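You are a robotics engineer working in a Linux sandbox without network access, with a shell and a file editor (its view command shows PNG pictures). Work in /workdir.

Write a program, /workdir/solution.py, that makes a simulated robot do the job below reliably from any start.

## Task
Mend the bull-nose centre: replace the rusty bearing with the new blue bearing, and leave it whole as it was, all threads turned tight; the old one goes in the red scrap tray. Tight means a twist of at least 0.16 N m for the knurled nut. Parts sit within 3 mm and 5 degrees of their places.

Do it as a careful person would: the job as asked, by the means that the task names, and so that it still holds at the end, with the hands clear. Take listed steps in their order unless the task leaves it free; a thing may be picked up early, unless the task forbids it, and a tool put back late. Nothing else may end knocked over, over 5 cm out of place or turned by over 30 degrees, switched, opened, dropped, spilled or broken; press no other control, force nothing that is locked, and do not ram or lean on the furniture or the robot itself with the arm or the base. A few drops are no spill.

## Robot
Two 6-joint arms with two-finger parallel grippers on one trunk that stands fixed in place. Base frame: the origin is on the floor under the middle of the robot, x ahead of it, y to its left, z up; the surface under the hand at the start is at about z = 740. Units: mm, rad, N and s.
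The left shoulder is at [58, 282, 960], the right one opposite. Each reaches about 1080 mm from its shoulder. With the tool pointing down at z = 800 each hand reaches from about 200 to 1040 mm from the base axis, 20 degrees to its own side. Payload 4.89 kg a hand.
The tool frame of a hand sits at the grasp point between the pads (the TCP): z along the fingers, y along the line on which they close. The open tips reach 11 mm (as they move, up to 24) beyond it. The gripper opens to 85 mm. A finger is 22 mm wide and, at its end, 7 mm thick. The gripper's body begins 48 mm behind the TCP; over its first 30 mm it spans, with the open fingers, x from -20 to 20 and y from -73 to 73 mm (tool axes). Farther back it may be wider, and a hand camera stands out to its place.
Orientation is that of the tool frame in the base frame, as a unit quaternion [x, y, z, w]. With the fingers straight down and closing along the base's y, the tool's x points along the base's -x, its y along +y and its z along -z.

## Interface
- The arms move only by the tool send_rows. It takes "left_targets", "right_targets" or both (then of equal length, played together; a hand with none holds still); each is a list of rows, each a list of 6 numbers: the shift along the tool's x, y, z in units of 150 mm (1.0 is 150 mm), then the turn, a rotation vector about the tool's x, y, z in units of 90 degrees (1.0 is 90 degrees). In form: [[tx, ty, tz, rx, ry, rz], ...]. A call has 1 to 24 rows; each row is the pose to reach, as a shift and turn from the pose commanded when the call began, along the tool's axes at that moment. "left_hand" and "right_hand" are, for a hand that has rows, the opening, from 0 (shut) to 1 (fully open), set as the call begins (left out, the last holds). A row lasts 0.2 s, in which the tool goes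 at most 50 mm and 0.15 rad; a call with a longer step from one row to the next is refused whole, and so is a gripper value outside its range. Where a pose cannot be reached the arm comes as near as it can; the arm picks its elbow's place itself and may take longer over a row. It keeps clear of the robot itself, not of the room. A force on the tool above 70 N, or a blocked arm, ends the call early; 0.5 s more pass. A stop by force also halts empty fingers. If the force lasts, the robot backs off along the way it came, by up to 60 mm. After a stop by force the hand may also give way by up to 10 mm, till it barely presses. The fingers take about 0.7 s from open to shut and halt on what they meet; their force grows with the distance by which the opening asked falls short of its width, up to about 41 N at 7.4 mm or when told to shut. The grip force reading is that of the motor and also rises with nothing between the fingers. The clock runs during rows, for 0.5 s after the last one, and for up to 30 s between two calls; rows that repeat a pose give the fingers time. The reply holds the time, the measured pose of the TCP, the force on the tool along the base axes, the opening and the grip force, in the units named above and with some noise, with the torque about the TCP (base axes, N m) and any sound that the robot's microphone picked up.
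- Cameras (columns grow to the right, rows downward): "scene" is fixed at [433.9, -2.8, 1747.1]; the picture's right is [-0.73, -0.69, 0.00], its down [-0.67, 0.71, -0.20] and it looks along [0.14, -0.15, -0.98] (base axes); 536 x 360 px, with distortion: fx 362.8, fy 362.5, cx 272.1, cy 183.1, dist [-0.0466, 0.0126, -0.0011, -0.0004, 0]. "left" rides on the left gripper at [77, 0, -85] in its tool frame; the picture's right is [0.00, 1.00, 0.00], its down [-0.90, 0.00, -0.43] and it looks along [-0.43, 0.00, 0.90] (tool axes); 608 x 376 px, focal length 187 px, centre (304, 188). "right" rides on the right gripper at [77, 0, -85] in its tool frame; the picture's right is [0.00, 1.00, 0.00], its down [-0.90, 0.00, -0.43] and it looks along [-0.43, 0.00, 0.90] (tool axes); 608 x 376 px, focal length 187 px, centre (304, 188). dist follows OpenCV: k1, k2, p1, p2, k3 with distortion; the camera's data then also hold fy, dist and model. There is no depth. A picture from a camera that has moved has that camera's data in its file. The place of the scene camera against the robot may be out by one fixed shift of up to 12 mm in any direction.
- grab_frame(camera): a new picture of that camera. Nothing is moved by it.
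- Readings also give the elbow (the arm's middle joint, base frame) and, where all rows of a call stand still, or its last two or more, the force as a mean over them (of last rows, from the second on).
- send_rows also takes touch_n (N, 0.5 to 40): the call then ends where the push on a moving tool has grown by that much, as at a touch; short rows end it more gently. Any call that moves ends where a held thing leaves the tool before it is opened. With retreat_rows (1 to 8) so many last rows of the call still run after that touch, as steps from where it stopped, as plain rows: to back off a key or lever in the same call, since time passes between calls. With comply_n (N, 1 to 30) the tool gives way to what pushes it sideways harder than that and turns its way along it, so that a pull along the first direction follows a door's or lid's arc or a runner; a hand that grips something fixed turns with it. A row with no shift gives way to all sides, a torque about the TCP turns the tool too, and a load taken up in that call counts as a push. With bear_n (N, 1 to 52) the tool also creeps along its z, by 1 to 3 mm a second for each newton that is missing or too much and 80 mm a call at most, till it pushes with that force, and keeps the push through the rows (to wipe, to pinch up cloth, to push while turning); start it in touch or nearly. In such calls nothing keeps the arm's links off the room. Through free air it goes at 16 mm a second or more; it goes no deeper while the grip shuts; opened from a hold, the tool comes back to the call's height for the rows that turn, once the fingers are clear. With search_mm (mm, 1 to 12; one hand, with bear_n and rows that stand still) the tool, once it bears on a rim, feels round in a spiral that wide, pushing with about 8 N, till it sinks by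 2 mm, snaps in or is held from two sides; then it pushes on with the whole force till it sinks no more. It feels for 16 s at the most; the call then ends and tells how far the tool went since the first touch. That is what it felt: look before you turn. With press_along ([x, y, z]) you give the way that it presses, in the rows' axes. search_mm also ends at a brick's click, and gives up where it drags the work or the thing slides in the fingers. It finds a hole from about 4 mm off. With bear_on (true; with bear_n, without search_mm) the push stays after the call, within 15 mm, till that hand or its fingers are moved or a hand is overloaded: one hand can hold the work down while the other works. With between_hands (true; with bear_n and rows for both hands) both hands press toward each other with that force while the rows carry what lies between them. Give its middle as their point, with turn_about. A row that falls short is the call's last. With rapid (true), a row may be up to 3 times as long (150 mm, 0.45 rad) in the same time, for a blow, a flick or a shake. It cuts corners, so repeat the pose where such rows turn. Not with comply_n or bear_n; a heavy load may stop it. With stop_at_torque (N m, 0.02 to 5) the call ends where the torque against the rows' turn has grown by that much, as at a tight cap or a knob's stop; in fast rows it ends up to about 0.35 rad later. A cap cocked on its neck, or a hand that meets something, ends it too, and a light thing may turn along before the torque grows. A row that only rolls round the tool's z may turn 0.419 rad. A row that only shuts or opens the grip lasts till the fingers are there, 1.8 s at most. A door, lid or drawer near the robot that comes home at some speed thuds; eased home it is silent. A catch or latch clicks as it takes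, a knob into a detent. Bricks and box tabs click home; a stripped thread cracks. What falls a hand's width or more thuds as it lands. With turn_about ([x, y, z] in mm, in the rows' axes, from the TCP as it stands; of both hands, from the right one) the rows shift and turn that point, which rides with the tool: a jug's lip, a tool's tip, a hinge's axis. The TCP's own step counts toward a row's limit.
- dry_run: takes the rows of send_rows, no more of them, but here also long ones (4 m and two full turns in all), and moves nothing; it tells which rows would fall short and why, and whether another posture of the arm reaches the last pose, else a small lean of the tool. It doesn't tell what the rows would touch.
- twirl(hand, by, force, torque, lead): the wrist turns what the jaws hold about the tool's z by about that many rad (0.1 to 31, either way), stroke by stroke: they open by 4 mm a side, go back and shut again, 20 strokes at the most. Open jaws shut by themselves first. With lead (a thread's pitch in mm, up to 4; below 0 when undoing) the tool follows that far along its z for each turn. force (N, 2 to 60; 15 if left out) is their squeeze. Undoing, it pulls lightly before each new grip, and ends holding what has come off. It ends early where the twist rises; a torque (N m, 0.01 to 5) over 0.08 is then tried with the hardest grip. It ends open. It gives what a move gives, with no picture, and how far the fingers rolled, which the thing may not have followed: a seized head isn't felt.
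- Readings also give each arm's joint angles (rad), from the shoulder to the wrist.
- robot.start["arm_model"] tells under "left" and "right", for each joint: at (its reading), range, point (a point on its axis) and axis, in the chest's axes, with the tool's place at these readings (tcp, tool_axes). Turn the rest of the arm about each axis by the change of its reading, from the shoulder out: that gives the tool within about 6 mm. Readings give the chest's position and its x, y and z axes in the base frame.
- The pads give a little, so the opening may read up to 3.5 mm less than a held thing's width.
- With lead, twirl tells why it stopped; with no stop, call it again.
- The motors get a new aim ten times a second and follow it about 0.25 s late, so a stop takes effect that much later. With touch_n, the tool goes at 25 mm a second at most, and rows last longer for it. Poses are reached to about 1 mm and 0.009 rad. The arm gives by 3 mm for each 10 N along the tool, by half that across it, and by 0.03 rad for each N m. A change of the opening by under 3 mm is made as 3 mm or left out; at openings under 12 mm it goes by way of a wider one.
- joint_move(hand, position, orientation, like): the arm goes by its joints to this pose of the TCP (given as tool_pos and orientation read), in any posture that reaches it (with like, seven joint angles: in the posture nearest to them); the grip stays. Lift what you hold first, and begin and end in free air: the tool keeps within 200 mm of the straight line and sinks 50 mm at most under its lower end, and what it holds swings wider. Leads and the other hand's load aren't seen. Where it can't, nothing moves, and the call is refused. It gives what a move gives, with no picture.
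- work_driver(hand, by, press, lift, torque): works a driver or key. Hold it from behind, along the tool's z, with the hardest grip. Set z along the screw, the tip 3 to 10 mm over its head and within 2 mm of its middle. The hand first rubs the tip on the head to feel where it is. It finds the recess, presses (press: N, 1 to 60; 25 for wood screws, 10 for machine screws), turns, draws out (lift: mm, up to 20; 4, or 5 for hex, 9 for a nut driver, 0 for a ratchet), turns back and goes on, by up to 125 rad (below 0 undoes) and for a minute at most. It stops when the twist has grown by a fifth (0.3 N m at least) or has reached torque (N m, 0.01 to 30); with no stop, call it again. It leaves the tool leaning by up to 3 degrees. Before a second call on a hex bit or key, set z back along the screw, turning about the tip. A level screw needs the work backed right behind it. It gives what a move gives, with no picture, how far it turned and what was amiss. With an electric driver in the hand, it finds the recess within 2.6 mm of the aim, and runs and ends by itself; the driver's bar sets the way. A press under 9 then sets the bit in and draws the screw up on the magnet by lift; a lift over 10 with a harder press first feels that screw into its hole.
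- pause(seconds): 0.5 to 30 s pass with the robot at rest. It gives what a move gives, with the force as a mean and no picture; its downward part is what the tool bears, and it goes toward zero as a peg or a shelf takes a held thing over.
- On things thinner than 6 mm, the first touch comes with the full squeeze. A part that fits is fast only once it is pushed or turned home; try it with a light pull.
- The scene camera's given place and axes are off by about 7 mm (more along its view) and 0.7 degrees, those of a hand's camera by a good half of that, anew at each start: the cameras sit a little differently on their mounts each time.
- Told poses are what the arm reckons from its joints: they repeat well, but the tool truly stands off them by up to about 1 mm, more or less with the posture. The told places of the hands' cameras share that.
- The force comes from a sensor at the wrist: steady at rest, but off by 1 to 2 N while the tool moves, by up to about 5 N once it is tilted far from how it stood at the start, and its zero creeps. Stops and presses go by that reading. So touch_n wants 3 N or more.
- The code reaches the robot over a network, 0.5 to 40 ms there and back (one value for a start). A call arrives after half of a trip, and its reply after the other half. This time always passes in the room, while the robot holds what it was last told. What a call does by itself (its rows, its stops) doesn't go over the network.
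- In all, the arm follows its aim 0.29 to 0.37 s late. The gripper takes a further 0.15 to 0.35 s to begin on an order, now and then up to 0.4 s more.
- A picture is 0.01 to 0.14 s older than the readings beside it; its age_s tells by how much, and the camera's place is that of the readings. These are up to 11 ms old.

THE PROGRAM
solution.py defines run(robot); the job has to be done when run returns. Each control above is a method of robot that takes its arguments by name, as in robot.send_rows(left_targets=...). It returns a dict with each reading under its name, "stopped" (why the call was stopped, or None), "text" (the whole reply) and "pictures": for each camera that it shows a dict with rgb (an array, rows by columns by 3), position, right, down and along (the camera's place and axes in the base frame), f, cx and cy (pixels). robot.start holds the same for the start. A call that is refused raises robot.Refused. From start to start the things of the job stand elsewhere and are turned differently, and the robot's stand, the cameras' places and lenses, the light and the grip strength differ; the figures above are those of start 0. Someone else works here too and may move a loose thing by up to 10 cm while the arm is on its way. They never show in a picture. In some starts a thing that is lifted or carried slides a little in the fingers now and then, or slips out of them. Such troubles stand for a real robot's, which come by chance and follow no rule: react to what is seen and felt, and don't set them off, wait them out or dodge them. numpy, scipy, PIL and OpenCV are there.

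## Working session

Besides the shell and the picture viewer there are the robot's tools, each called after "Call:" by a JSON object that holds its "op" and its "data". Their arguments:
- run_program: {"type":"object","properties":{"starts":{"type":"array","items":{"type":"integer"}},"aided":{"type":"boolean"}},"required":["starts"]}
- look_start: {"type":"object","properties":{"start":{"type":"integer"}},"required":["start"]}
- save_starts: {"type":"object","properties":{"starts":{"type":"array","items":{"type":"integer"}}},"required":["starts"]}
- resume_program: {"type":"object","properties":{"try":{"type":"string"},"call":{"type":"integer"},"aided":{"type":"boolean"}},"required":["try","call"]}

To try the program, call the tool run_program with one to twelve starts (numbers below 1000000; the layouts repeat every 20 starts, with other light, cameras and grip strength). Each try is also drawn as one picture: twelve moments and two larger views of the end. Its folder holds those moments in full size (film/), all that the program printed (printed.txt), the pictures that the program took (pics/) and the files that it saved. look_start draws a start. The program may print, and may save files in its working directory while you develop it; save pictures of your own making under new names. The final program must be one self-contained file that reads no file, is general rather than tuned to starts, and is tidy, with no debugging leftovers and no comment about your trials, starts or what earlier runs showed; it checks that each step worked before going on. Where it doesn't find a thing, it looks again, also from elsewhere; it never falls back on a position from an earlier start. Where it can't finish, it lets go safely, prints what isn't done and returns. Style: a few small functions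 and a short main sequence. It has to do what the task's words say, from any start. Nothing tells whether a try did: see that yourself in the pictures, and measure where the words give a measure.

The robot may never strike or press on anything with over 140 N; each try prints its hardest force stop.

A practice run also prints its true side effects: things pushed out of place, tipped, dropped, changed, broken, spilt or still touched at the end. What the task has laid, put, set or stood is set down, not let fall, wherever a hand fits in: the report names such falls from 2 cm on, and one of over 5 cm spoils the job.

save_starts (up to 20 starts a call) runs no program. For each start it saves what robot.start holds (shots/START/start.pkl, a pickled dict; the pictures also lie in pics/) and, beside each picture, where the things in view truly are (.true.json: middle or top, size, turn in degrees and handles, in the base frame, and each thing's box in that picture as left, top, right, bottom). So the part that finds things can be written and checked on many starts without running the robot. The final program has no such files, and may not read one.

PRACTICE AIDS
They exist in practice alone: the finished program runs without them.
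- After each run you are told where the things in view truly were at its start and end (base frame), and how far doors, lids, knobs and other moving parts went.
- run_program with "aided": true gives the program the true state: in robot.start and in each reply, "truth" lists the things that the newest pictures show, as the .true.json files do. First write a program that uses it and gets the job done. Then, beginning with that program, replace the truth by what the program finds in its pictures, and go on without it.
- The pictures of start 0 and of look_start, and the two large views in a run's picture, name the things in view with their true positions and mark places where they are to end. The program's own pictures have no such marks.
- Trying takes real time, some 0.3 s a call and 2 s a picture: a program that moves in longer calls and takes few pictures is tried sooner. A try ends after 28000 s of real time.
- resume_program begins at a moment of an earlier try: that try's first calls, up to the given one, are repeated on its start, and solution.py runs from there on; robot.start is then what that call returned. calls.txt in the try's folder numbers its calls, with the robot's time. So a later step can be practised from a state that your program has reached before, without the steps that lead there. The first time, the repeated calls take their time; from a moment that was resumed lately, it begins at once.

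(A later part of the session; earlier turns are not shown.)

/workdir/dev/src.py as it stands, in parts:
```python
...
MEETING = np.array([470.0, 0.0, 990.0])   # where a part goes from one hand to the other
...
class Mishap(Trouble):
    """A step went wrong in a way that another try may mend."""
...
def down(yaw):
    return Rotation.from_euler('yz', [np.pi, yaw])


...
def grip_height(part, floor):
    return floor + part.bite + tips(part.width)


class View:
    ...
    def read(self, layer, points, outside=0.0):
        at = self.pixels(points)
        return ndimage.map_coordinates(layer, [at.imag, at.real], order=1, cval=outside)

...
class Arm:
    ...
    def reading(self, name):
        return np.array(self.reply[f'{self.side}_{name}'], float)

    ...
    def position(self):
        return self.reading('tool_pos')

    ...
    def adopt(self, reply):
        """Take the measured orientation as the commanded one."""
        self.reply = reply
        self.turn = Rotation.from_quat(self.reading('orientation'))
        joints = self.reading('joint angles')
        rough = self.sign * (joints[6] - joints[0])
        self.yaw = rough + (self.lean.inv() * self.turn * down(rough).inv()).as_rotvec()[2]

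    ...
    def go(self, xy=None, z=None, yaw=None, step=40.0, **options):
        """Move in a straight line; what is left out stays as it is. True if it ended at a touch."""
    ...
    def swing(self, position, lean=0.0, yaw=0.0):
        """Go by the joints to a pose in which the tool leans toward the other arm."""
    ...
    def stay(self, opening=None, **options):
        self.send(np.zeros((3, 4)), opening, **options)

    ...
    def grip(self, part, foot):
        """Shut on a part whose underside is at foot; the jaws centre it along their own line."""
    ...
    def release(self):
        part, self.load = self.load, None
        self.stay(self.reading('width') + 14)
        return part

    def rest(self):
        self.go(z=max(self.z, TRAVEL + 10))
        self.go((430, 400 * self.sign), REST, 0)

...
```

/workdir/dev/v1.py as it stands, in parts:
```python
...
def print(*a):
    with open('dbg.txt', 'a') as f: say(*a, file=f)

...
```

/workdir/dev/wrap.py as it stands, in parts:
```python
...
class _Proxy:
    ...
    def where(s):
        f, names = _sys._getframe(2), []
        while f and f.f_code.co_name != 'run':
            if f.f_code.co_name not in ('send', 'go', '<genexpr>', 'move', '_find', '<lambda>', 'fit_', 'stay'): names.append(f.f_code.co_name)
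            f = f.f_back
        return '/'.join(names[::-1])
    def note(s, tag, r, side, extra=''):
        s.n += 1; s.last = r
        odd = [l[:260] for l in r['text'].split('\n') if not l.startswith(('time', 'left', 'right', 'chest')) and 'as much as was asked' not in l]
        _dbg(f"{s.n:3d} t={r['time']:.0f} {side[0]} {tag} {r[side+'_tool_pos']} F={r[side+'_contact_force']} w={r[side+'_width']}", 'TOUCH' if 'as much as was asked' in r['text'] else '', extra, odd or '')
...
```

```bash
cd /workdir; ls; ls dev; wc -l dev/src.py; cat dev/src.py
```

```text
dev
pics
runs
shots
solution.py
start0
base.py
build.sh
clr.py
crops.py
e1.py
e10.py
e2.py
e3.py
e4.py
e5.py
e6.py
e7.py
e8.py
e9.py
flip.py
m1.png
m2.png
mont.py
slips.py
src.py
summ.py
t1.py
v1.py
vis0.py
vis1.py
wrap.py
574 dev/src.py
"""Mend the bull-nose centre: the rusty bearing goes in the scrap tray and the blue one takes its place.

Lengths are in mm and angles in rad, in the base frame. The tool always points down, and its yaw is 0
when the fingers close along y. Things are found with the hand cameras and checked by touch.
"""
from collections import namedtuple

import cv2
import numpy as np
from scipy import ndimage
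from scipy.spatial.transform import Rotation

TABLE = 740.0
TRAVEL = 925.0    # TCP height at which a held part clears the shaft
SURVEY = 1090.0   # TCP height that clears everything on the bench
REST = 1130.0     # TCP height of an idle arm
NEAR = 50.0       # TCP height over a part's top for a close look
PITCH = 1.5       # of the nut's thread
THREAD = 8.0      # how much higher the nut sits when it is loose
STROKE = 5.2      # roll of the wrist in one grip
TIGHT = 0.25      # N m
MEETING = np.array([470.0, 0.0, 990.0])   # where a part goes from one hand to the other
# Where to look from in a search; y counts toward the arm's own side.
STATIONS = ((640, 200), (640, -80), (740, 90), (520, 60), (480, -160), (720, 280), (520, 330), (720, -20))
# How near a hand on the bench can come to the shaft, by the shaft's bearing from the camera's side (degrees).
ELBOW_ROOM = {0: 125, 22: 120, 30: 55, 45: 60, 60: 80, 80: 95, 105: 95, 120: 80, 135: 60, 160: 75, 180: 73}

# Circles are (radius, height). face: circles on the thing that show its tint, give or take spread, and no edge
# stronger than grain; edges: the circles that show from above; clarity: how well they have to match a picture.
Looks = namedtuple('Looks', 'tint spread grain face edges clarity')
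# seat: height of the underside in the assembly; bite: how far above the underside the finger tips end.
Thing = namedtuple('Thing', 'name width height seat bite looks')
RACES = ((17.3, 11), (14.7, 11), (10, 11), (7.5, 11))
NUT = Thing('nut', 30, 17, 870, 2.0,
            Looks(0.17 + 0.19j, 0.09, 0.55, ((3, 17), (9, 17)), ((14.3, 17),), 0.42))
COLLAR = Thing('collar', 34, 14, 855, 5.0,
               Looks(0.32 - 0.36j, 0.25, 1, ((12, 14),), ((17, 13.5), (7.7, 14)), 0.4))
CONE = Thing('cone', 58, 39, 820, 5.0,
             Looks(0.17 + 0.13j, 0.09, 0.55, ((14, 39), (17, 39)), ((20, 39), (11, 39)), 0.35))
RUSTY = Thing('rusty bearing', 35, 11, 844, 1.2,
              Looks(0.45 + 0j, 0.2, 1, ((12.4, 11),), RACES, 0.4))
BLUE = Thing('blue bearing', 35, 11, 844, 1.2,
             Looks(-0.18 + 0.56j, 0.45, 1, ((12.4, 11),), RACES, 0.4))
CENTRE = Thing('centre', 140, 147, None, None,
               Looks(-0.08 + 0.47j, 0.33, 1, ((40, 10),), ((15, 146.5), (15, 130.5)), 0.3))
TRAY = Thing('scrap tray', 150, 25, None, None,
             Looks(1.25 + 0.1j, 0.6, 1, None, None, None))


class Trouble(Exception):
    """The job can't go on."""


class Mishap(Trouble):
    """A step went wrong in a way that another try may mend."""


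def distance(a, b):
    return np.linalg.norm(np.subtract(a, b), axis=-1)


def grid(xy, span, step, z):
    steps = np.arange(-span, span + step / 2, step)
    return np.stack(np.broadcast_arrays(xy[0] + steps[:, None], xy[1] + steps, z), axis=-1)


def circle(radius, z, count):
    angles = np.arange(count) * 2 * np.pi / count
    return np.c_[radius * np.cos(angles), radius * np.sin(angles), np.full(count, z)]


def down(yaw):
    return Rotation.from_euler('yz', [np.pi, yaw])


def tips(opening):
    """How far the finger tips reach beyond the TCP."""
    return 11 + 57.15 * (np.sqrt(1 - (opening / 114.3 - 0.103) ** 2) - 0.767)


def grip_height(part, floor):
    return floor + part.bite + tips(part.width)


class View:
    """A picture, read at points of the room.

    A tint is log(red / green) + 1j * log(blue / green), less that of the green bench top.
    """

    def __init__(self, picture, eye):
        self.eye = eye
        self.axes = np.transpose([picture['right'], picture['down'], picture['along']])
        self.focal, self.middle = picture['f'], picture['cx'] + 1j * picture['cy']
        red, green, blue = cv2.split(np.log(cv2.GaussianBlur(picture['rgb'].astype(float), (0, 0), 0.7) + 12))
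        tint, light = red - green + 1j * (blue - green), (red + green + blue) / 3
        bench = tint[(tint.real < -0.08) & (tint.imag < 0.02) & (light > 3.7)]
        self.tint = tint - np.median(bench.real) - 1j * np.median(bench.imag)
        # Squared slopes give an edge's direction whichever side is brighter.
        edges = sum(((cv2.Sobel(layer, -1, 1, 0) + 1j * cv2.Sobel(layer, -1, 0, 1)) / 8) ** 2
                    for layer in (1.4 * tint.real, 1.4 * tint.imag, light))
        strength = np.sqrt(np.abs(edges)) + 1e-9
        self.edges = edges / strength / (strength + 0.1)

    def pixels(self, points):
        right, below, depth = np.moveaxis((points - self.eye) @ self.axes, -1, 0)
        return self.middle + self.focal * (right + 1j * below) / np.maximum(depth, 1e-3)

    def read(self, layer, points, outside=0.0):
        at = self.pixels(points)
        return ndimage.map_coordinates(layer, [at.imag, at.real], order=1, cval=outside)

    def outline(self, edges, feet):
        """How well the picture's edges follow a thing's circles if it stands at each of these points."""
        rim = np.vstack([circle(radius, z, 36) for radius, z in edges])
        points = feet[:, None] + rim
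        along = self.pixels(points + np.cross([0, 0, 0.05], rim)) - self.pixels(points)
        return -np.mean(self.read(self.edges, points) * np.exp(-2j * np.angle(along)), axis=1).real

    def find(self, thing, around, span, floor=TABLE):
        """The middle of a thing that stands within span of a place, or None."""
        tint, spread, grain, face, edges, clarity = thing.looks
        coloured = 1.0 * ((np.abs(self.tint - tint) < spread) & (np.abs(self.edges) < grain))
        if thing is TRAY:
            points = grid(around, span + TRAY.width / 2, 2.0, floor + TRAY.height / 2)
            blobs, _ = ndimage.label(self.read(coloured, points) > 0.5)
            blob = points[blobs == 1 + np.bincount(blobs.ravel(), minlength=2)[1:].argmax()]
            return np.array(cv2.minAreaRect(np.float32(blob[:, :2]))[0]) if len(blob) > 1500 else None
        feet = grid(around, span, 2.0, floor).reshape(-1, 3)
        for radius, z in face:
            feet = feet[self.read(coloured, feet[:, None] + circle(radius, z, 8)).mean(axis=1) > 0.55]
        if not len(feet):
            return None
        scores = self.outline(edges, feet)
        # The camera's distance is not exact, so neither is the size at which the thing shows.
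        sizes = [np.multiply(edges, (size, 1)) for size in np.linspace(0.94, 1.06, 13)]
        for step in (0.5, 0.1):
            feet = grid(feet[scores.argmax()], 4 * step, step, floor).reshape(-1, 3)
            scores = np.max([self.outline(circles, feet) for circles in sizes], axis=0)
        return feet[scores.argmax(), :2] if scores.max() > clarity else None

    def bare_spots(self, around):
        """Places with plain bench top all round them."""
        points = grid(around, 400, 4.0, TABLE)
        bare = ndimage.median_filter(np.abs(self.read(self.tint, points, outside=1.0)), 3) < 0.14
        return points[4.0 * ndimage.distance_transform_edt(np.pad(bare, 1))[1:-1, 1:-1] > 68][:, :2]


class Arm:
    """One arm, with the orientation last commanded and the part in its hand."""

    def __init__(self, robot, side):
        self.robot, self.side, self.sign = robot, side, 1 if side == 'left' else -1
        self.pivot = robot.start['arm_model'][side]['point'][0][:2]
        self.lean = Rotation.identity()
        self.adopt(robot.start)
        self.load = None
        # In the tool's axes: the middle of the load's underside, and the camera's place.
        self.load_foot = None
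        self.mount = self.turn.inv().apply(robot.start['pictures'][side]['position'] - self.position)

    def reading(self, name):
        return np.array(self.reply[f'{self.side}_{name}'], float)

    @property
    def position(self):
        return self.reading('tool_pos')

    @property
    def z(self):
        return self.position[2]

    def adopt(self, reply):
        """Take the measured orientation as the commanded one."""
        self.reply = reply
        self.turn = Rotation.from_quat(self.reading('orientation'))
        joints = self.reading('joint angles')
        rough = self.sign * (joints[6] - joints[0])
        self.yaw = rough + (self.lean.inv() * self.turn * down(rough).inv()).as_rotvec()[2]

    def pose(self, yaw):
        return self.lean * down(yaw)

    def reaches(self, xy, z=TRAVEL):
        """With the tool down, the TCP stays within a ball about a point on the first joint's axis."""
        return np.hypot(distance(xy, self.pivot), z - 680) < 926

    def send(self, moves, opening=None, **options):
        """Play rows of (x, y, z, yaw), counted from where the tool is. True if they ended at a touch."""
        back = self.turn.inv()
        options[self.side + '_targets'] = [
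            [*back.apply(move[:3]) / 150, *(back * self.pose(self.yaw + move[3])).as_rotvec() / (np.pi / 2)] for move in moves]
        if opening is not None:
            options[self.side + '_hand'] = min(opening / 85, 1.0)
        self.reply = self.robot.send_rows(**options)
        self.yaw += moves[-1][3]
        self.turn = self.pose(self.yaw)
        stopped = self.reply['stopped'] or ''
        touched = "row's line" in stopped
        fell_short = (stopped and not touched) or any('out of reach' in key for key in self.reply)
        if fell_short:
            self.adopt(self.reply)
        if self.load and ('left the tool' in stopped or self.reading('width') < self.load.width / 2):
            raise Mishap(f'the {self.release().name} slipped out of the hand')
        if fell_short and 'search_mm' not in options:
            raise Mishap(f'the {self.side} arm fell short ({stopped or "out of reach"})')
        return touched

    def go(self, xy=None, z=None, yaw=None, step=40.0, **options):
        """Move in a straight line; what is left out stays as it is. True if it ended at a touch."""
        way = np.array([*((0, 0) if xy is None else xy - self.position[:2]),
                        0 if z is None else z - self.z, 0 if yaw is None else yaw - self.yaw])
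        rows = int(max(np.linalg.norm(way[:3]) / step, abs(way[3]) / 0.13)) + 1
        calls = rows // 23 + 1
        moves = [*np.linspace(0, way / calls, rows // calls + 2)[1:], way / calls]
        return any(self.send(moves, **options) for _ in range(calls))

    def swing(self, position, lean=0.0, yaw=0.0):
        """Go by the joints to a pose in which the tool leans toward the other arm."""
        like = self.reading('joint angles')
        like[5:] = np.pi / 2 - lean, like[0] + self.sign * yaw
        self.lean = Rotation.from_euler('x', -self.sign * lean)
        self.adopt(self.robot.joint_move(hand=self.side, position=position.tolist(),
                                         orientation=self.pose(yaw).as_quat().tolist(), like=like.tolist()))
        self.go(position[:2], position[2], yaw)

    def stay(self, opening=None, **options):
        self.send(np.zeros((3, 4)), opening, **options)

    def feel(self, z, force=4.0):
        """Creep up or down to a height. True if something was in the way."""
        return self.go(z=z, step=1.5, touch_n=force)

    def grip(self, part, foot):
        """Shut on a part whose underside is at foot; the jaws centre it along their own line."""
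        self.stay(0)
        if abs(self.reading('width') - part.width) > 3:
            self.stay(part.width + 20)
            raise Mishap(f'the fingers missed the {part.name}')
        self.load = part
        self.load_foot = self.turn.inv().apply(foot - self.position) * [1, 0, 1]

    def release(self):
        part, self.load = self.load, None
        self.stay(self.reading('width') + 14)
        return part

    def rest(self):
        self.go(z=max(self.z, TRAVEL + 10))
        self.go((430, 400 * self.sign), REST, 0)

    def look(self):
        picture = self.robot.grab_frame(camera=self.side)['pictures'][self.side]
        return View(picture, self.position + Rotation.from_quat(self.reading('orientation')).apply(self.mount))


class Job:
    """The steps of the repair, with the places where things were last seen."""

    def __init__(self, robot):
        self.robot = robot
        self.arms = [Arm(robot, 'right'), Arm(robot, 'left')]
        self.fitter = self.arms[0]   # the arm that works on the shaft
        self.places = {}

    @property
    def axis(self):
        return self.places[CENTRE]

    def on_shaft(self, thing):
        return distance(self.places[thing], self.axis) < 40

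    def clear_way_for(self, arm):
        for other in self.arms:
            if other is not arm and other.z < REST - 10:
                other.rest()

    def arm_for(self, thing, preferred):
        for arm in (preferred, *self.arms):
            if arm.reaches(self.places[thing]):
                return arm
        raise Trouble(f'the {thing.name} is out of reach')

    # Looking

    def search(self, *things):
        """Look down from one place after another until two views agree on where each unplaced thing is."""
        sightings = {thing: [] for thing in things if thing not in self.places}
        arm = self.fitter
        for x, y in STATIONS:
            if not sightings:
                return
            self.clear_way_for(arm)
            arm.go((x, y * arm.sign), SURVEY, 0, opening=85)
            view = arm.look()
            for thing in list(sightings):
                xy = view.find(thing, (680, 0), 420)
                if xy is not None and any(distance(xy, other) < 20 for other in sightings[thing]):
                    self.places[thing] = xy
                    del sightings[thing]
                elif xy is not None:
                    sightings[thing].append(xy)
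        if sightings:
            raise Trouble('cannot find the ' + ' or the '.join(thing.name for thing in sightings))

    def survey(self):
        """Find the work, and choose the arm that reaches most of it."""
        self.arms[1].rest()
        self.search(CENTRE, BLUE, TRAY)
        self.fitter = max(self.arms, key=lambda arm: [
            arm.reaches(self.places[thing], TRAVEL + 45) for thing in (CENTRE, BLUE, TRAY)])
        self.clear_way_for(self.fitter)

    def see_nut(self, xy, yaw):
        """A close look at the nut on the shaft."""
        for height in (NEAR, 2 * NEAR):
            self.fitter.go(xy, NUT.seat + NUT.height + height, yaw, opening=NUT.width + 16)
            seen = self.fitter.look().find(NUT, xy, 24, NUT.seat)
            if seen is not None:
                return seen
        raise Trouble('cannot see the nut on the centre')

    def gauge(self):
        """Find the shaft's axis by gripping the nut crosswise, and true the camera on it."""
        arm = self.fitter
        arm.go(self.axis, TRAVEL + 25, 0)
        sightings = {yaw: self.see_nut(self.axis, yaw) for yaw in (-np.pi / 2, np.pi / 2)}
        axis = sum(sightings.values()) / 2
        for index, yaw in enumerate((np.pi / 2, 0)):
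            arm.go(axis, yaw=yaw)
            if arm.go(z=grip_height(NUT, NUT.seat), step=4, touch_n=8):
                raise Trouble('the fingers do not fit round the nut')
            arm.grip(NUT, np.append(axis, NUT.seat))
            axis[index] = arm.position[index]
            arm.release()
        sightings[0] = self.see_nut(axis, 0)
        arm.mount += np.mean([down(yaw).inv().apply([*axis - seen, 0]) for yaw, seen in sightings.items()], axis=0)
        self.places.update({thing: axis for thing in (CENTRE, NUT, COLLAR, CONE, RUSTY)})

    def hover(self, arm, thing):
        """Come over a thing on the bench, following it if it has been moved."""
        for _ in range(3):
            xy = self.places.pop(thing)
            arm.go(xy, TRAVEL, 0)
            seen = arm.look().find(thing, xy, 130)
            if seen is None:
                break
            self.places[thing] = seen
            if not arm.reaches(seen):
                break
            if distance(seen, xy) < 20:
                return
        raise Mishap(f'the {thing.name} is not where it was')

    # Work on the shaft

    def stack_top(self, part):
        """Feel, with a finger each side of the shaft, for the stack's top, down to just under this part's."""
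        arm = self.fitter
        arm.go(z=TRAVEL + 25)
        arm.go(self.axis, yaw=0, opening=20)
        arm.feel(part.seat + part.height - 6 + tips(20))
        top = arm.z - tips(20)
        arm.go(z=arm.z + 8)
        return top

    def turn_nut(self, by, **options):
        """One stroke with the nut in the hand, then a light pull. True if the thread holds the nut."""
        arm = self.fitter
        arm.go(z=arm.z + PITCH * by / (2 * np.pi), yaw=arm.yaw + by, **options)
        level = arm.z
        arm.feel(level + 7, 4.0 + options.get('bear_n', 0))
        return arm.z < level + 2

    def take_off(self, part, top):
        """Lift a part off the shaft; the nut is unscrewed first."""
        arm = self.fitter
        arm.stay(part.width + 16)
        arm.go(z=grip_height(part, top - part.height), step=15)
        for _ in range(12):
            if part is NUT:
                arm.go(yaw=-arm.sign * arm.reading('joint angles')[0] - STROKE / 2)
            arm.grip(part, np.append(self.axis, arm.z - grip_height(part, 0)))
            if part is not NUT or not self.turn_nut(STROKE):
                return arm.go(z=max(TRAVEL, arm.z), step=8)
            arm.release()
        raise Trouble('the nut does not come off')

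    def screw_down(self):
        """Start the nut on its thread and turn it tight."""
        arm = self.fitter
        if not self.turn_nut(-2.0, bear_n=6):
            raise Mishap('the nut does not take its thread')
        arm.release()
        arm.go(self.axis, grip_height(NUT, NUT.seat + THREAD - 1))
        for _ in range(5):
            arm.adopt(self.robot.twirl(hand=arm.side, by=25.0, force=30, lead=PITCH, torque=TIGHT))
            if 'torque asked for' in (arm.reply['stopped'] or ''):
                return
        raise Mishap('the nut does not come tight')

    def fit(self, arm):
        """Lower the load over the shaft, and feel that it sits at its height."""
        part = arm.load
        hold = down(0).apply(arm.load_foot)
        seat = part.seat + (THREAD if part is NUT else 0) - hold[2]
        aim = self.axis - hold[:2]
        arm.go(aim, TRAVEL, 0)
        self.places[part] = self.axis
        arm.feel(TRAVEL - 10)
        arm.go(aim, arm.z - 2)
        for snags in range(5):
            arm.feel(seat - 4, 5.0)
            if arm.z < seat + 1.5:
                break
            if snags == 2:
                arm.stay(bear_n=8, search_mm=3.5)
            else:
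                arm.go(z=arm.z + 1)
        if arm.z > seat + 13:
            raise Mishap(f'the {part.name} does not go over the shaft')
        if part is NUT:
            self.screw_down()
        else:
            arm.release()
        if abs(self.stack_top(part) - part.seat - part.height) > 1.5:
            raise Mishap(f'the {part.name} is not down on its seat')
        arm.go(z=TRAVEL)

    # Work on the bench

    def grip_yaw(self, part):
        """The least turn that keeps the hand clear of the stack, and the fingers clear of all neighbours."""
        def merit(yaw):
            x, y = {}, {}
            for thing, xy in self.places.items():
                x[thing], y[thing], _ = down(yaw).inv().apply([*xy - self.places[part], 0])
            room = np.interp(np.degrees(np.arctan2(abs(y[CENTRE]), x[CENTRE])), *zip(*ELBOW_ROOM.items()))
            gaps = [np.hypot(max(abs(x[thing]) - 12, 0), max(abs(y[thing]) - part.width / 2 - 20, 0)) - thing.width / 2
                    for thing in self.places if thing is not part]
            return 3 * min(np.hypot(x[CENTRE], y[CENTRE]) - room, 15) + min(*gaps, 6) - 2 * abs(yaw)

        return max(np.radians(np.arange(-90, 91, 5)), key=merit)

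    def pick_up(self, arm, part):
        self.hover(arm, part)
        arm.go(self.places[part], yaw=self.grip_yaw(part), opening=part.width + 20)
        arm.go(z=TABLE + part.height + NEAR)
        seen = arm.look().find(part, self.places[part], 12)
        if seen is None:
            raise Mishap(f'the {part.name} is no longer there')
        arm.go(seen)
        if arm.go(z=grip_height(part, TABLE), step=4, touch_n=6):
            raise Mishap(f'the fingers do not fit round the {part.name}')
        arm.grip(part, np.append(seen, TABLE))
        arm.go(z=TRAVEL, step=25)

    def set_down(self, arm, xy):
        """Stand the load at a place, and see that it is there."""
        part = arm.load
        self.places[part] = xy
        arm.go(xy, TRAVEL, 0)
        arm.go(z=grip_height(part, TABLE) + 20)
        arm.feel(grip_height(part, TABLE) - 5, 3.5)
        arm.release()
        arm.go(z=TABLE + part.height + NEAR)
        seen = arm.look().find(part, xy, 12)
        arm.go(z=TRAVEL)
        if seen is None:
            raise Mishap(f'the {part.name} does not stand where it was put')

    def park(self, arm):
        """Put the load on bare bench that both arms reach."""
        for _ in range(4):
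            spots = arm.look().bare_spots(self.axis)
            good = (distance(spots, self.axis) > 135) & (spots[:, 0] < self.axis[0])
            for other in self.arms:
                good &= other.reaches(spots, TRAVEL + 45)
            if good.any():
                return self.set_down(arm, min(spots[good], key=lambda spot: distance(spot, self.axis)))
            arm.go((arm.position[:2] + (480, 0)) / 2, TRAVEL + 20, 0)
        raise Trouble(f'there is no room for the {arm.load.name}')

    def scrap(self, arm):
        """Put the load in the middle of the tray."""
        self.hover(arm, TRAY)
        self.set_down(arm, self.places[TRAY])

    def turn_over(self, giver):
        """Pass the load to the other hand, which takes it from the opposite side. Returns that arm."""
        taker = self.arms[giver is self.arms[0]]
        part, lean = giver.load, np.radians(65)
        aside = {arm: MEETING + (0, 170 * arm.sign, 0) for arm in self.arms}
        giver.go(aside[giver][:2], MEETING[2], 0)
        taker.go(aside[taker][:2] * (1, 1.5), MEETING[2] + 60, 0, opening=part.width + 20)
        try:
            giver.swing(MEETING, lean)
            way = giver.turn.apply((0, 0, 1))
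            foot = giver.position + giver.turn.apply(giver.load_foot) - part.height * way
            grasp = foot + grip_height(part, 0) * way
            taker.swing(grasp + 60 * way, np.pi - lean, -taker.sign * np.pi / 2)
            giver.stay()
            if taker.go(grasp[:2], grasp[2], step=4, touch_n=8):
                raise Mishap(f'the other hand does not fit round the {part.name}')
            taker.grip(part, foot)
            giver.release()
        finally:
            for arm in (giver, taker):
                back = arm.position - arm.turn.apply((0, 0, 60))
                arm.go(back[:2], back[2], step=15)
                arm.swing(aside[arm] + (0, 0, 40))
        giver.rest()
        return taker

    # Whole moves

    def free_hands(self):
        """Bring low hands up, and park what they still hold; what will not lift is left where it is."""
        for arm in self.arms:
            if arm.z < TRAVEL - 2:
                if arm.load and arm.go(z=TRAVEL, step=3, touch_n=12):
                    arm.release()
                arm.go(z=TRAVEL)
            if arm.load:
                self.park(arm)

    def fetch(self, arm, part):
        self.clear_way_for(arm)
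        if self.on_shaft(part):
            top = self.stack_top(part)
            if top > part.seat + part.height - 2:
                return self.take_off(part, top)
            arm.go(z=TRAVEL)
        self.pick_up(arm, part)

    def move(self, part, put):
        """Fetch a part and put it away; where one arm cannot do both, it is handed over by way of the bench."""
        goal = TRAY if put == self.scrap else CENTRE
        for _ in range(8):
            try:
                self.free_hands()
                self.search(part, goal)
                putter = self.arm_for(goal, self.fitter)
                taker = self.fitter if self.on_shaft(part) else self.arm_for(part, putter)
                self.fetch(taker, part)
                if taker is putter:
                    return put(putter)
            except Mishap as mishap:
                print(f'Trying again: {mishap}.')
        raise Trouble(f'the {part.name} could not be moved')

    def withdraw(self):
        try:
            self.free_hands()
            for arm in self.arms:
                arm.rest()
        except (Trouble, self.robot.Refused) as trouble:
            print(f'The hands are not clear: {trouble}.')


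def run(robot):
    job = Job(robot)
    steps = [(NUT, job.park), (COLLAR, job.park), (CONE, job.park), (RUSTY, job.scrap),
             (BLUE, job.fit), (CONE, job.fit), (COLLAR, job.fit), (NUT, job.fit)]
    try:
        job.survey()
        job.gauge()
        while steps:
            job.move(*steps[0])
            steps.pop(0)
        print('Done: the blue bearing is in, the nut is tight and the rusty bearing is in the tray.')
    except (Trouble, robot.Refused) as trouble:
        print(f'Stopped: {trouble}. Not done:', ', '.join(f'{put.__name__} the {part.name}' for part, put in steps))
    job.withdraw()
```

```bash
cd /workdir/dev; cat wrap.py; echo ------; cat build.sh; echo ------; cat flip.py; echo ------; cat t1.py; echo -----; cat summ.py
```

```text
# ---- development wrapper ----
import pickle as _pickle, sys as _sys, time as _time
_run = run
_BIAS = 0
def _dbg(*a):
    with open('dbg.txt', 'a') as f: print(*a, file=f)
class _Proxy:
    def __init__(s, robot):
        s.r, s.start, s.Refused, s.log, s.n, s.last, s.truth = robot, robot.start, robot.Refused, [], 0, robot.start, {}
    def where(s):
        f, names = _sys._getframe(2), []
        while f and f.f_code.co_name != 'run':
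            if f.f_code.co_name not in ('send', 'go', '<genexpr>', 'move', '_find', '<lambda>', 'fit_', 'stay'): names.append(f.f_code.co_name)
            f = f.f_back
        return '/'.join(names[::-1])
    def note(s, tag, r, side, extra=''):
        s.n += 1; s.last = r
        odd = [l[:260] for l in r['text'].split('\n') if not l.startswith(('time', 'left', 'right', 'chest')) and 'as much as was asked' not in l]
        _dbg(f"{s.n:3d} t={r['time']:.0f} {side[0]} {tag} {r[side+'_tool_pos']} F={r[side+'_contact_force']} w={r[side+'_width']}", 'TOUCH' if 'as much as was asked' in r['text'] else '', extra, odd or '')
    def send_rows(s, **k):
        r = s.r.send_rows(**k); s.note(s.where(), r, 'left' if 'left_targets' in k else 'right'); return r
    def joint_move(s, **k):
        r = s.r.joint_move(**k); s.note(s.where() + '/JM', r, k['hand'], str(r[k['hand'] + '_joint angles'])); return r
    def twirl(s, **k):
        r = s.r.twirl(**k); s.note(s.where(), r, k['hand']); return r
    def __getattr__(s, name):
        def call(**k):
            r = getattr(s.r, name)(**k); s.n += 1; _dbg(s.n, name, r['text'][:300].replace('\n', ' | ')); return r
        return call
    def grab_frame(s, camera):
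        r = s.r.grab_frame(camera=camera); s.n += 1
        s.log.append(dict(n=s.n, tag=s.where(), pic=r['pictures'][camera], truth=r.get('truth'), pos=s.last.get(camera + '_tool_pos'), quat=s.last.get(camera + '_orientation')))
        for t in r.get('truth') or []:
            if 'centre' in t:
                old = s.truth.get(t['name'])
                if old is None or distance(old['centre'], t['centre']) > 2 or abs(old['tilt'] - t['tilt']) > 2: _dbg('      TRUTH', t['name'], t['centre'], 'tilt', t['tilt'])
                s.truth[t['name']] = t
        return r
def run(robot):
    p = _Proxy(robot)
    find = View.find
    def _find(v, thing, around, span, floor=TABLE):
        xy = find(v, thing, around, span, floor)
        sc = '' if xy is None or not thing.looks.edges else '%.2f' % v.outline(thing.looks.edges, np.array([[*xy, floor]]))[0]
        _dbg(f'      FIND {p.n} {thing.name} span {span}:', None if xy is None else xy.round(1), sc)
        return xy
    View.find = _find
    grip = Arm.grip
    Arm.grip = lambda a, part, foot: (grip(a, part, foot), _dbg(f'      GRIP {part.name} foot {a.load_foot.round(1)} yaw {a.yaw:.2f}'))[0]
    fit = Job.fit
    def fit_(j, a):
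        a.load_foot = a.load_foot + [_BIAS * (1 if p.n % 2 else -1), 0, 0]
        _dbg(f'      FIT {a.load.name} aim', (j.axis - down(0).apply(a.load_foot)[:2]).round(1).tolist(), 'seat %.1f' % (a.load.seat + 8 * (a.load is NUT) + a.load_foot[2])); return fit(j, a)
    Job.fit = fit_
    init = Trouble.__init__
    Trouble.__init__ = lambda e, m: (_dbg('!!!', type(e).__name__, m), init(e, m))[1]
    try: _run(p)
    finally:
        View.find = find
        _pickle.dump(p.log, open('log.pkl', 'wb'))
------
cd /workdir; cat dev/src.py dev/wrap.py > solution.py; python -c "import solution"
------

def run(robot):
    job = Job(robot); job.survey(); job.gauge()
    for part in (NUT, COLLAR, CONE):
        try:
            job.fetch(job.fitter, part)
            arm = job.turn_over(job.fitter)
            job.park(arm)
        except (Mishap, robot.Refused) as m: print(m)
        arm = job.fitter; job.free_hands(); job.clear_way_for(arm)
        xy = job.places[part]
        if job.on_shaft(part): break
        def hover(): arm.go(xy, TRAVEL, 0); arm.look()
        def pick_up():
            for yaw in (0, 0.7):
                arm.go(xy, TABLE + part.height + NEAR, yaw, opening=part.width + 20); arm.look()
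            arm.go(z=TRAVEL)
        hover(); pick_up()
    job.withdraw()
------

def run(robot):
    robot.start['pictures'] = {s: robot.grab_frame(camera=s)['pictures'][s] for s in ('left', 'right')}
    L, R = Arm(robot, 'left'), Arm(robot, 'right')
    way = R.turn.apply((0, 0, 1))
    for back in (94, 200):
      for yaw in (-np.pi / 2, np.pi / 2):
        T = Rotation.from_euler('x', -np.radians(115)) * down(yaw); p = R.position + back * way
        row = [*L.turn.inv().apply(p - L.position) / 150, *(L.turn.inv() * T).as_rotvec() / (np.pi / 2)]
        print(back, yaw, robot.dry_run(left_targets=[row])['text'][:500])
        try:
            r = robot.joint_move(hand='left', position=p.tolist(), orientation=T.as_quat().tolist()); print('JM ok', r['left_joint angles'], r['left_elbow']); return
        except robot.Refused as e: print(e)
-----
import sys,glob,re,numpy as np
for f in sorted(glob.glob(f'/workdir/runs/{sys.argv[1]}*/dbg.txt')):
    L=open(f).read().split('\n'); out=[]; fits=[]; cur=None; low={}
    for i,l in enumerate(L):
        m=re.match(r'\s*(\d+) t=(\d+) (\w) (\S+) \[(.*?)\] F=\[(.*?)\] w=(\S+)(.*)',l)
        if l.startswith('!!!'): out.append(f'{last[1]} {last[4]} {l[:200]}')
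        if 'TRUTH' in l and int(l.split()[-1])>3: out.append(f'{last[1]} {l.strip()}')
        if 'FIT' in l:
            q=re.match(r'\s*FIT (.*) aim \[(.*)\] seat (.*)',l); cur=dict(name=q[1][:4],aim=np.array(q[2].split(','),float),seat=float(q[3]),st=[]); fits.append(cur)
        q=re.match(r'\s*FIND \d+ (.*) span (\d+): \[.*\] (\d\.\d+)',l)
        if q: low[q[1][:4]]=min(low.get(q[1][:4],1),float(q[3]))
        if m:
            last=m; p=np.array(m[5].split(','),float); F=np.array(m[6].split(','),float)
            if m[4]=='fit/feel' and 'TOUCH' in m[8]: cur['st'].append(round(float(p[2]-cur['seat']),1)); cur['err']=(p[:2]-cur['aim']).round(1)
            if np.abs(F).max()>9: out.append('FORCE '+l[:120])
            if "['" in m[8] and 'fingers rolled' not in m[8] and 'since the first' not in m[8]: out.append(l[:75]+' '+m[8][:70])
            if m[4].startswith('gauge'): side=m[3]
    print(f.split('/')[-2],side,' '.join(f"{c['name']}{c.get('err')}{c['st']}" for c in fits),'' if len(sys.argv)<3 else low)
    for o in out[:14]: print('     ',o)
```

```bash
cd /workdir/dev; cp src.py src_v1.py; python - <<'EOF'
import re
s=open('src.py').read()
s=s.replace('''MEETING = np.array([470.0, 0.0, 990.0])   # where a part goes from one hand to the other
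''','''MEETING = np.array([560.0, 0.0, 1100.0])   # where a part goes from one hand to the other
HINGE = np.sqrt([0.5, 0.5, 0.0])           # the tools lean about this line to face each other
''')
s=s.replace('''def down(yaw):
    return Rotation.from_euler('yz', [np.pi, yaw])
''','''def down(yaw, lean=0.0):
    return Rotation.from_rotvec(lean * HINGE) * Rotation.from_euler('yz', [np.pi, yaw])
''')
s=s.replace('''        self.lean = Rotation.identity()
        self.adopt(robot.start)''','''        self.adopt(robot.start)''')
s=s.replace('''        joints = self.reading('joint angles')
        rough = self.sign * (joints[6] - joints[0])
        self.yaw = rough + (self.lean.inv() * self.turn * down(rough).inv()).as_rotvec()[2]

    def pose(self, yaw):
        return self.lean * down(yaw)
''','''        fingers, joints = self.turn.apply((0, 0, 1)), self.reading('joint angles')
        self.lean = np.arctan2(np.cross(HINGE, fingers)[2], -fingers[2])
        rough = self.sign * (joints[6] - joints[0])
        self.yaw = rough - (down(rough, self.lean).inv() * self.turn).as_rotvec()[2]
''')
s=s.replace('''        """Play rows of (x, y, z, yaw), counted from where the tool is. True if they ended at a touch."""
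        back = self.turn.inv()
        options[self.side + '_targets'] = [
            [*back.apply(move[:3]) / 150, *(back * self.pose(self.yaw + move[3])).as_rotvec() / (np.pi / 2)] for move in moves]
''','''        """Play rows of (x, y, z, yaw, lean), counted from where the tool is. True if they ended at a touch."""
        back = self.turn.inv()
        turns = [down(self.yaw + move[3], self.lean + move[4]) for move in moves]
        options[self.side + '_targets'] = [[*back.apply(move[:3]) / 150, *(back * turn).as_rotvec() / (np.pi / 2)]
                                           for move, turn in zip(moves, turns)]
''')
s=s.replace('''        self.yaw += moves[-1][3]
        self.turn = self.pose(self.yaw)
''','''        self.turn, self.yaw, self.lean = turns[-1], self.yaw + moves[-1][3], self.lean + moves[-1][4]
''')
s=s.replace('''    def go(self, xy=None, z=None, yaw=None, step=40.0, **options):
        """Move in a straight line; what is left out stays as it is. True if it ended at a touch."""
        way = np.array([*((0, 0) if xy is None else xy - self.position[:2]),
                        0 if z is None else z - self.z, 0 if yaw is None else yaw - self.yaw])
        rows = int(max(np.linalg.norm(way[:3]) / step, abs(way[3]) / 0.13)) + 1
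''','''    def go(self, xy=None, z=None, yaw=None, lean=0.0, step=40.0, **options):
        """Move in a straight line; what is None stays as it is. True if it ended at a touch."""
        way = np.array([*((0, 0) if xy is None else xy - self.position[:2]),
                        0 if z is None else z - self.z, 0 if yaw is None else yaw - self.yaw, lean - self.lean])
        rows = int(max(np.linalg.norm(way[:3]) / step, np.linalg.norm(way[3:]) / 0.13)) + 1
''')
a=s.index('    def swing('); b=s.index('    def stay(')
s=s[:a]+'''    def face(self, point, gap, upright=False, **options):
        """Stand gap short of a point, on the line along which the hands meet."""
        lean = -self.sign * np.pi / 2
        x, y, z = point - down(0, lean).apply((0, 0, gap))
        return self.go((x, y), z, 0, 0 if upright else lean, **options)

'''+s[b:]
s=s.replace('np.zeros((3, 4))','np.zeros((3, 5))')
a=s.index('        taker = self.arms[giver is'); b=s.index('        giver.rest()')
s=s[:a]+'''        taker, part = self.arms[giver is self.arms[0]], giver.load
        giver.face(MEETING, 160, upright=True)
        taker.face(MEETING, 160, upright=True, opening=part.width + 20)
        try:
            taker.face(MEETING, 160)
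            giver.face(MEETING, 160)
            giver.face(MEETING, 0)
            foot = giver.position + giver.turn.apply(giver.load_foot - (0, 0, part.height))
            taker.face(foot, grip_height(part, 0) + 45)
            if taker.face(foot, grip_height(part, 0), step=4, touch_n=8):
                raise Mishap(f'the other hand does not fit round the {part.name}')
            taker.grip(part, foot)
            giver.release()
        finally:
            for arm in (giver, taker):
                arm.face(MEETING, 160, step=15)
                arm.face(MEETING, 160, upright=True)
'''+s[b:]
open('src.py','w').write(s)
w=open('wrap.py').read()
w=w.replace("""s.note(s.where(), r, 'left' if 'left_targets' in k else 'right'); return r""","""side = 'left' if 'left_targets' in k else 'right'; wh = s.where(); s.note(wh, r, side, str(r[side + '_joint angles']) + str(r[side + '_elbow']) if 'face' in wh else ''); return r""")
open('wrap.py','w').write(w)
EOF
python - <<'EOF'
import sys; sys.path.insert(0,'/workdir/dev')
from src import *
for yaw,lean in ((0.3,0.5),(-1,-1.4),(0,1.57)):
    T=down(yaw,lean); f=T.apply((0,0,1)); l=np.arctan2(np.cross(HINGE,f)[2],-f[2]); r=yaw+0.7
    print(f.round(2), l, r-(down(r,l).inv()*T).as_rotvec()[2])
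EOF
cat src.py flip.py wrap.py > ../solution.py
```

```text
[-0.34  0.34 -0.88] 0.5000000000000001 0.29999999999999993
[ 0.7  -0.7  -0.17] -1.4000000000000004 -1.0
[-0.71  0.71 -0.  ] 1.57 0.0
```

```bash
cd /workdir/dev; python summ.py 022 | grep start | cut -c1-20; ls ../runs | tail -5
```

```text
022_start35 r blue[ 
022_start36 r blue[0
022_start37 r blueNo
022_start38 r blue[0
022_start39 r blue[0
022_start40 r blue[0
022_start41 r blue[0
022_start42 r blue[0
022_start43 r blue[ 
022_start44 l blue[-
022_start45 r blue[-
022_start46 l blue[0
023_start58
024_start32
025_start32
026_start32
027_start32
```

Call:
{"op": "run_program", "data": {"starts": [32,44], "aided": true}}

```text
start 32: the program crashed; ended at 267 s after 92 calls; force stops 1, the hardest at 70 N; side effects: centre nut is still touched; picture: runs/028_start32/film.png
truly, at the start (base frame, mm): blue bearing middle [585.0, -111.0, 745.0], turned -91.0 degrees; centre cone middle [690.0, -50.0, 839.0], turned -90.0 degrees; brass clamp collar middle [690.0, -50.0, 862.0], turned -90.0 degrees; knurled nut middle [690.0, -50.0, 878.0], turned -90.0 degrees; centre scrap top [648.0, -351.0, 744.0], turned -95.0 degrees; red scrap tray middle [648.0, -351.0, 752.0], turned -95.0 degrees
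truly, at the end (base frame, mm): blue bearing middle [585.0, -111.0, 745.0], turned -91.0 degrees; centre cone middle [690.0, -50.0, 839.0], turned -90.0 degrees; brass clamp collar middle [690.0, -50.0, 862.0], turned -90.0 degrees; knurled nut middle [622.0, -140.0, 913.0], turned 64.0 degrees; centre scrap top [648.0, -351.0, 744.0], turned -95.0 degrees; red scrap tray middle [648.0, -351.0, 752.0], turned -95.0 degrees; leaflet middle [979.0, -26.0, 873.0], turned -84.0 degrees
the right arm fell short (out of reach)
Traceback (most recent call last):
  File "solution.py", line 643, in run
    try: _run(p)
         ~~~~^^^
  File "solution.py", line 575, in run
    arm = job.fitter; job.free_hands(); job.clear_way_for(arm)
                      ~~~~~~~~~~~~~~^^
  File "solution.py", line 516, in free_hands
    self.park(arm)
    ~~~~~~~~~^^^^^
  File "solution.py", line 475, in park
    return self.set_down(arm, min(spots[good], key=lambda spot: distance(spot, self.axis)))
           ~~~~~~~~~~~~~^^^^^^^^^^^^^^^^^^^^^^^^^^^^^^^^^^^^^^^^^^^^^^^^^^^^^^^^^^^^^^^^^^^
  File "solution.py", line 457, in set_down
    arm.go(xy, TRAVEL, 0)
    ~~~~~~^^^^^^^^^^^^^^^
  File "solution.py", line 214, in go
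    return any(self.send(moves, **options) for _ in range(calls))
  File "solution.py", line 214, in <genexpr>
    return any(self.send(moves, **options) for _ in range(calls))
               ~~~~~~~~~^^^^^^^^^^^^^^^^^^
  File "solution.py", line 204, in send
    raise Mishap(f'the {self.side} arm fell short ({stopped or "out of reach"})')
<run_path>.Mishap: the left arm fell short (stopped in row 9 (left hand): the force on the tool passed its limit at 70 N (the readings are from after the stop) (hand on the other arm); the commanded pose is now the measured one)

start 44: the program ran to its end; ended at 250 s after 86 calls; force stops 0; side effects: none; picture: runs/028_start44/film.png
truly, at the start (base frame, mm): blue bearing middle [664.0, -35.0, 745.0], turned -100.0 degrees; centre cone middle [840.0, 50.0, 839.0], turned -90.0 degrees; brass clamp collar middle [840.0, 50.0, 862.0], turned -90.0 degrees; knurled nut middle [840.0, 50.0, 878.0], turned -90.0 degrees; centre scrap top [899.0, -159.0, 744.0], turned -100.0 degrees
truly, at the end (base frame, mm): blue bearing middle [664.0, -35.0, 745.0], turned -100.0 degrees; centre cone middle [840.0, 50.0, 839.0], turned -90.0 degrees; brass clamp collar middle [840.0, 50.0, 862.0], turned -90.0 degrees; knurled nut middle [648.0, 76.0, 748.0], turned -54.0 degrees; centre scrap top [899.0, -159.0, 744.0], turned -100.0 degrees
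the nut slipped out of the hand
```

```bash
cd /workdir/runs; for s in 32 44; do grep -A30 -m1 turn_over 028_start$s/dbg.txt | cut -c1-330 | head -22; echo; done
```

```text
 78 t=233 r turn_over/face [681.8, -81.8, 1012.5] F=[-0.2, 0.4, -1.2] w=29.5  [0.309, 0.518, 0.0, 1.243, 1.761, 1.576, -1.164][259.0, -349.1, 1329.0] 
 79 t=237 r turn_over/face [673.4, -113.2, 1100.2] F=[-0.5, 1.1, -0.7] w=29.5  [0.267, 0.438, 0.0, 1.14, 1.58, 1.571, 0.265][232.0, -365.9, 1344.9] 
 80 t=239 l turn_over/face [446.8, 112.8, 1099.9] F=[-0.6, 0.1, -0.3] w=50.4  [0.398, -0.033, 0.0, 1.712, 1.679, 1.573, 0.398][44.9, 419.0, 1385.1] 
 81 t=243 l turn_over/face [446.5, 113.3, 1100.0] F=[-2.9, -2.4, -1.3] w=50.4  [0.007, 0.234, 0.0, 2.602, 4.409, 0.794, 0.787][159.0, 412.0, 1373.0] 
 82 t=247 r turn_over/face [670.9, -113.2, 1099.4] F=[2.9, 0.0, -2.3] w=29.5  [0.0, 1.255, 0.0, 0.038, -0.278, 0.778, -0.787][464.1, -413.0, 1091.9] 
 83 t=249 r turn_over/face [561.9, 0.2, 1100.5] F=[2.3, 0.0, -2.8] w=29.5  [0.168, 0.838, 0.0, 0.846, 0.112, 0.62, -0.787][370.1, -360.9, 1243.9] 
 84 t=251 l turn_over/face [506.5, 56.5, 1100.1] F=[-2.8, -2.0, -1.1] w=50.4  [0.199, 0.36, 0.0, 2.365, 4.297, 0.984, 0.787][205.0, 384.1, 1358.1] 
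 85 t=254 l turn_over/face [537.9, 25.1, 1100.1] F=[-2.7, -2.8, -0.7] w=50.4  [0.271, 0.424, 0.0, 2.238, 4.234, 1.056, 0.787][226.9, 367.0, 1347.0] 
 86 t=256 l turn_over/grip [538.2, 25.4, 1099.8] F=[-1.7, -1.9, -0.9] w=29.5   
      GRIP nut foot [ 0.3 -0.  26. ] yaw 0.00
 87 t=258 r turn_over/release [561.8, -0.2, 1100.6] F=[2.7, 0.0, -2.3] w=43.9   
 88 t=261 r turn_over/face [669.5, -110.6, 1099.6] F=[1.9, 0.8, -1.9] w=43.9  [0.005, 1.264, 0.0, 0.019, -0.286, 0.778, -0.785][465.1, -411.0, 1088.0] 
!!! Mishap the right arm fell short (out of reach)
      TRUTH knurled nut [550.0, 12.0, 1100.0] tilt 90
 90 t=265 l free_hands/park [508.8, 12.4, 944.3] F=[-0.1, 0.1, -0.2] w=29.5   
      TRUTH knurled nut [508.0, 12.0, 927.0] tilt 180
 92 t=267 l free_hands/park/set_down [621.4, -139.8, 929.6] F=[-2.6, -1.9, 0.7] w=29.5   ['stops so far: 1, the hardest at 70 N', 'stopped in row 9 (left hand): the force on the tool passed its limit at 70 N (the readings are from after the stop) (hand on the other arm); the commanded pose is now the measured one']
!!! Mishap the left arm fell short (stopped in row 9 (left hand): the force on the tool passed its limit at 70 N (the readings are from after the stop) (hand on the other arm); the commanded pose is now the measured one)

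 81 t=242 l turn_over/face [606.6, 87.6, 1028.9] F=[-0.2, -0.4, 0.0] w=0.0  [0.337, 0.346, 0.0, 1.454, 1.799, 1.573, 1.278][193.2, 365.9, 1360.0] ['heard: thud', 'stopped in row 12 (left hand): the held thing left the tool; the commanded pose is now the measured one']
 82 t=243 l turn_over/face/release [606.5, 87.5, 1029.1] F=[0.2, -0.6, -0.1] w=14.0  [0.337, 0.346, 0.0, 1.454, 1.798, 1.573, 1.276][193.9, 366.0, 1360.0] 
!!! Mishap the nut slipped out of the hand
 83 t=244 r withdraw/rest [430.3, -399.9, 1129.6] F=[-0.2, 0.0, 0.2] w=85.2   
 84 t=246 r withdraw/rest [430.3, -399.9, 1129.6] F=[-0.2, 0.0, 0.1] w=85.2   
 85 t=247 l withdraw/rest [606.5, 87.5, 1029.1] F=[0.4, -0.2, 0.1] w=14.0   
 86 t=250 l withdraw/rest [429.6, 399.6, 1130.1] F=[-0.6, -0.5, 0.1] w=14.0   
```

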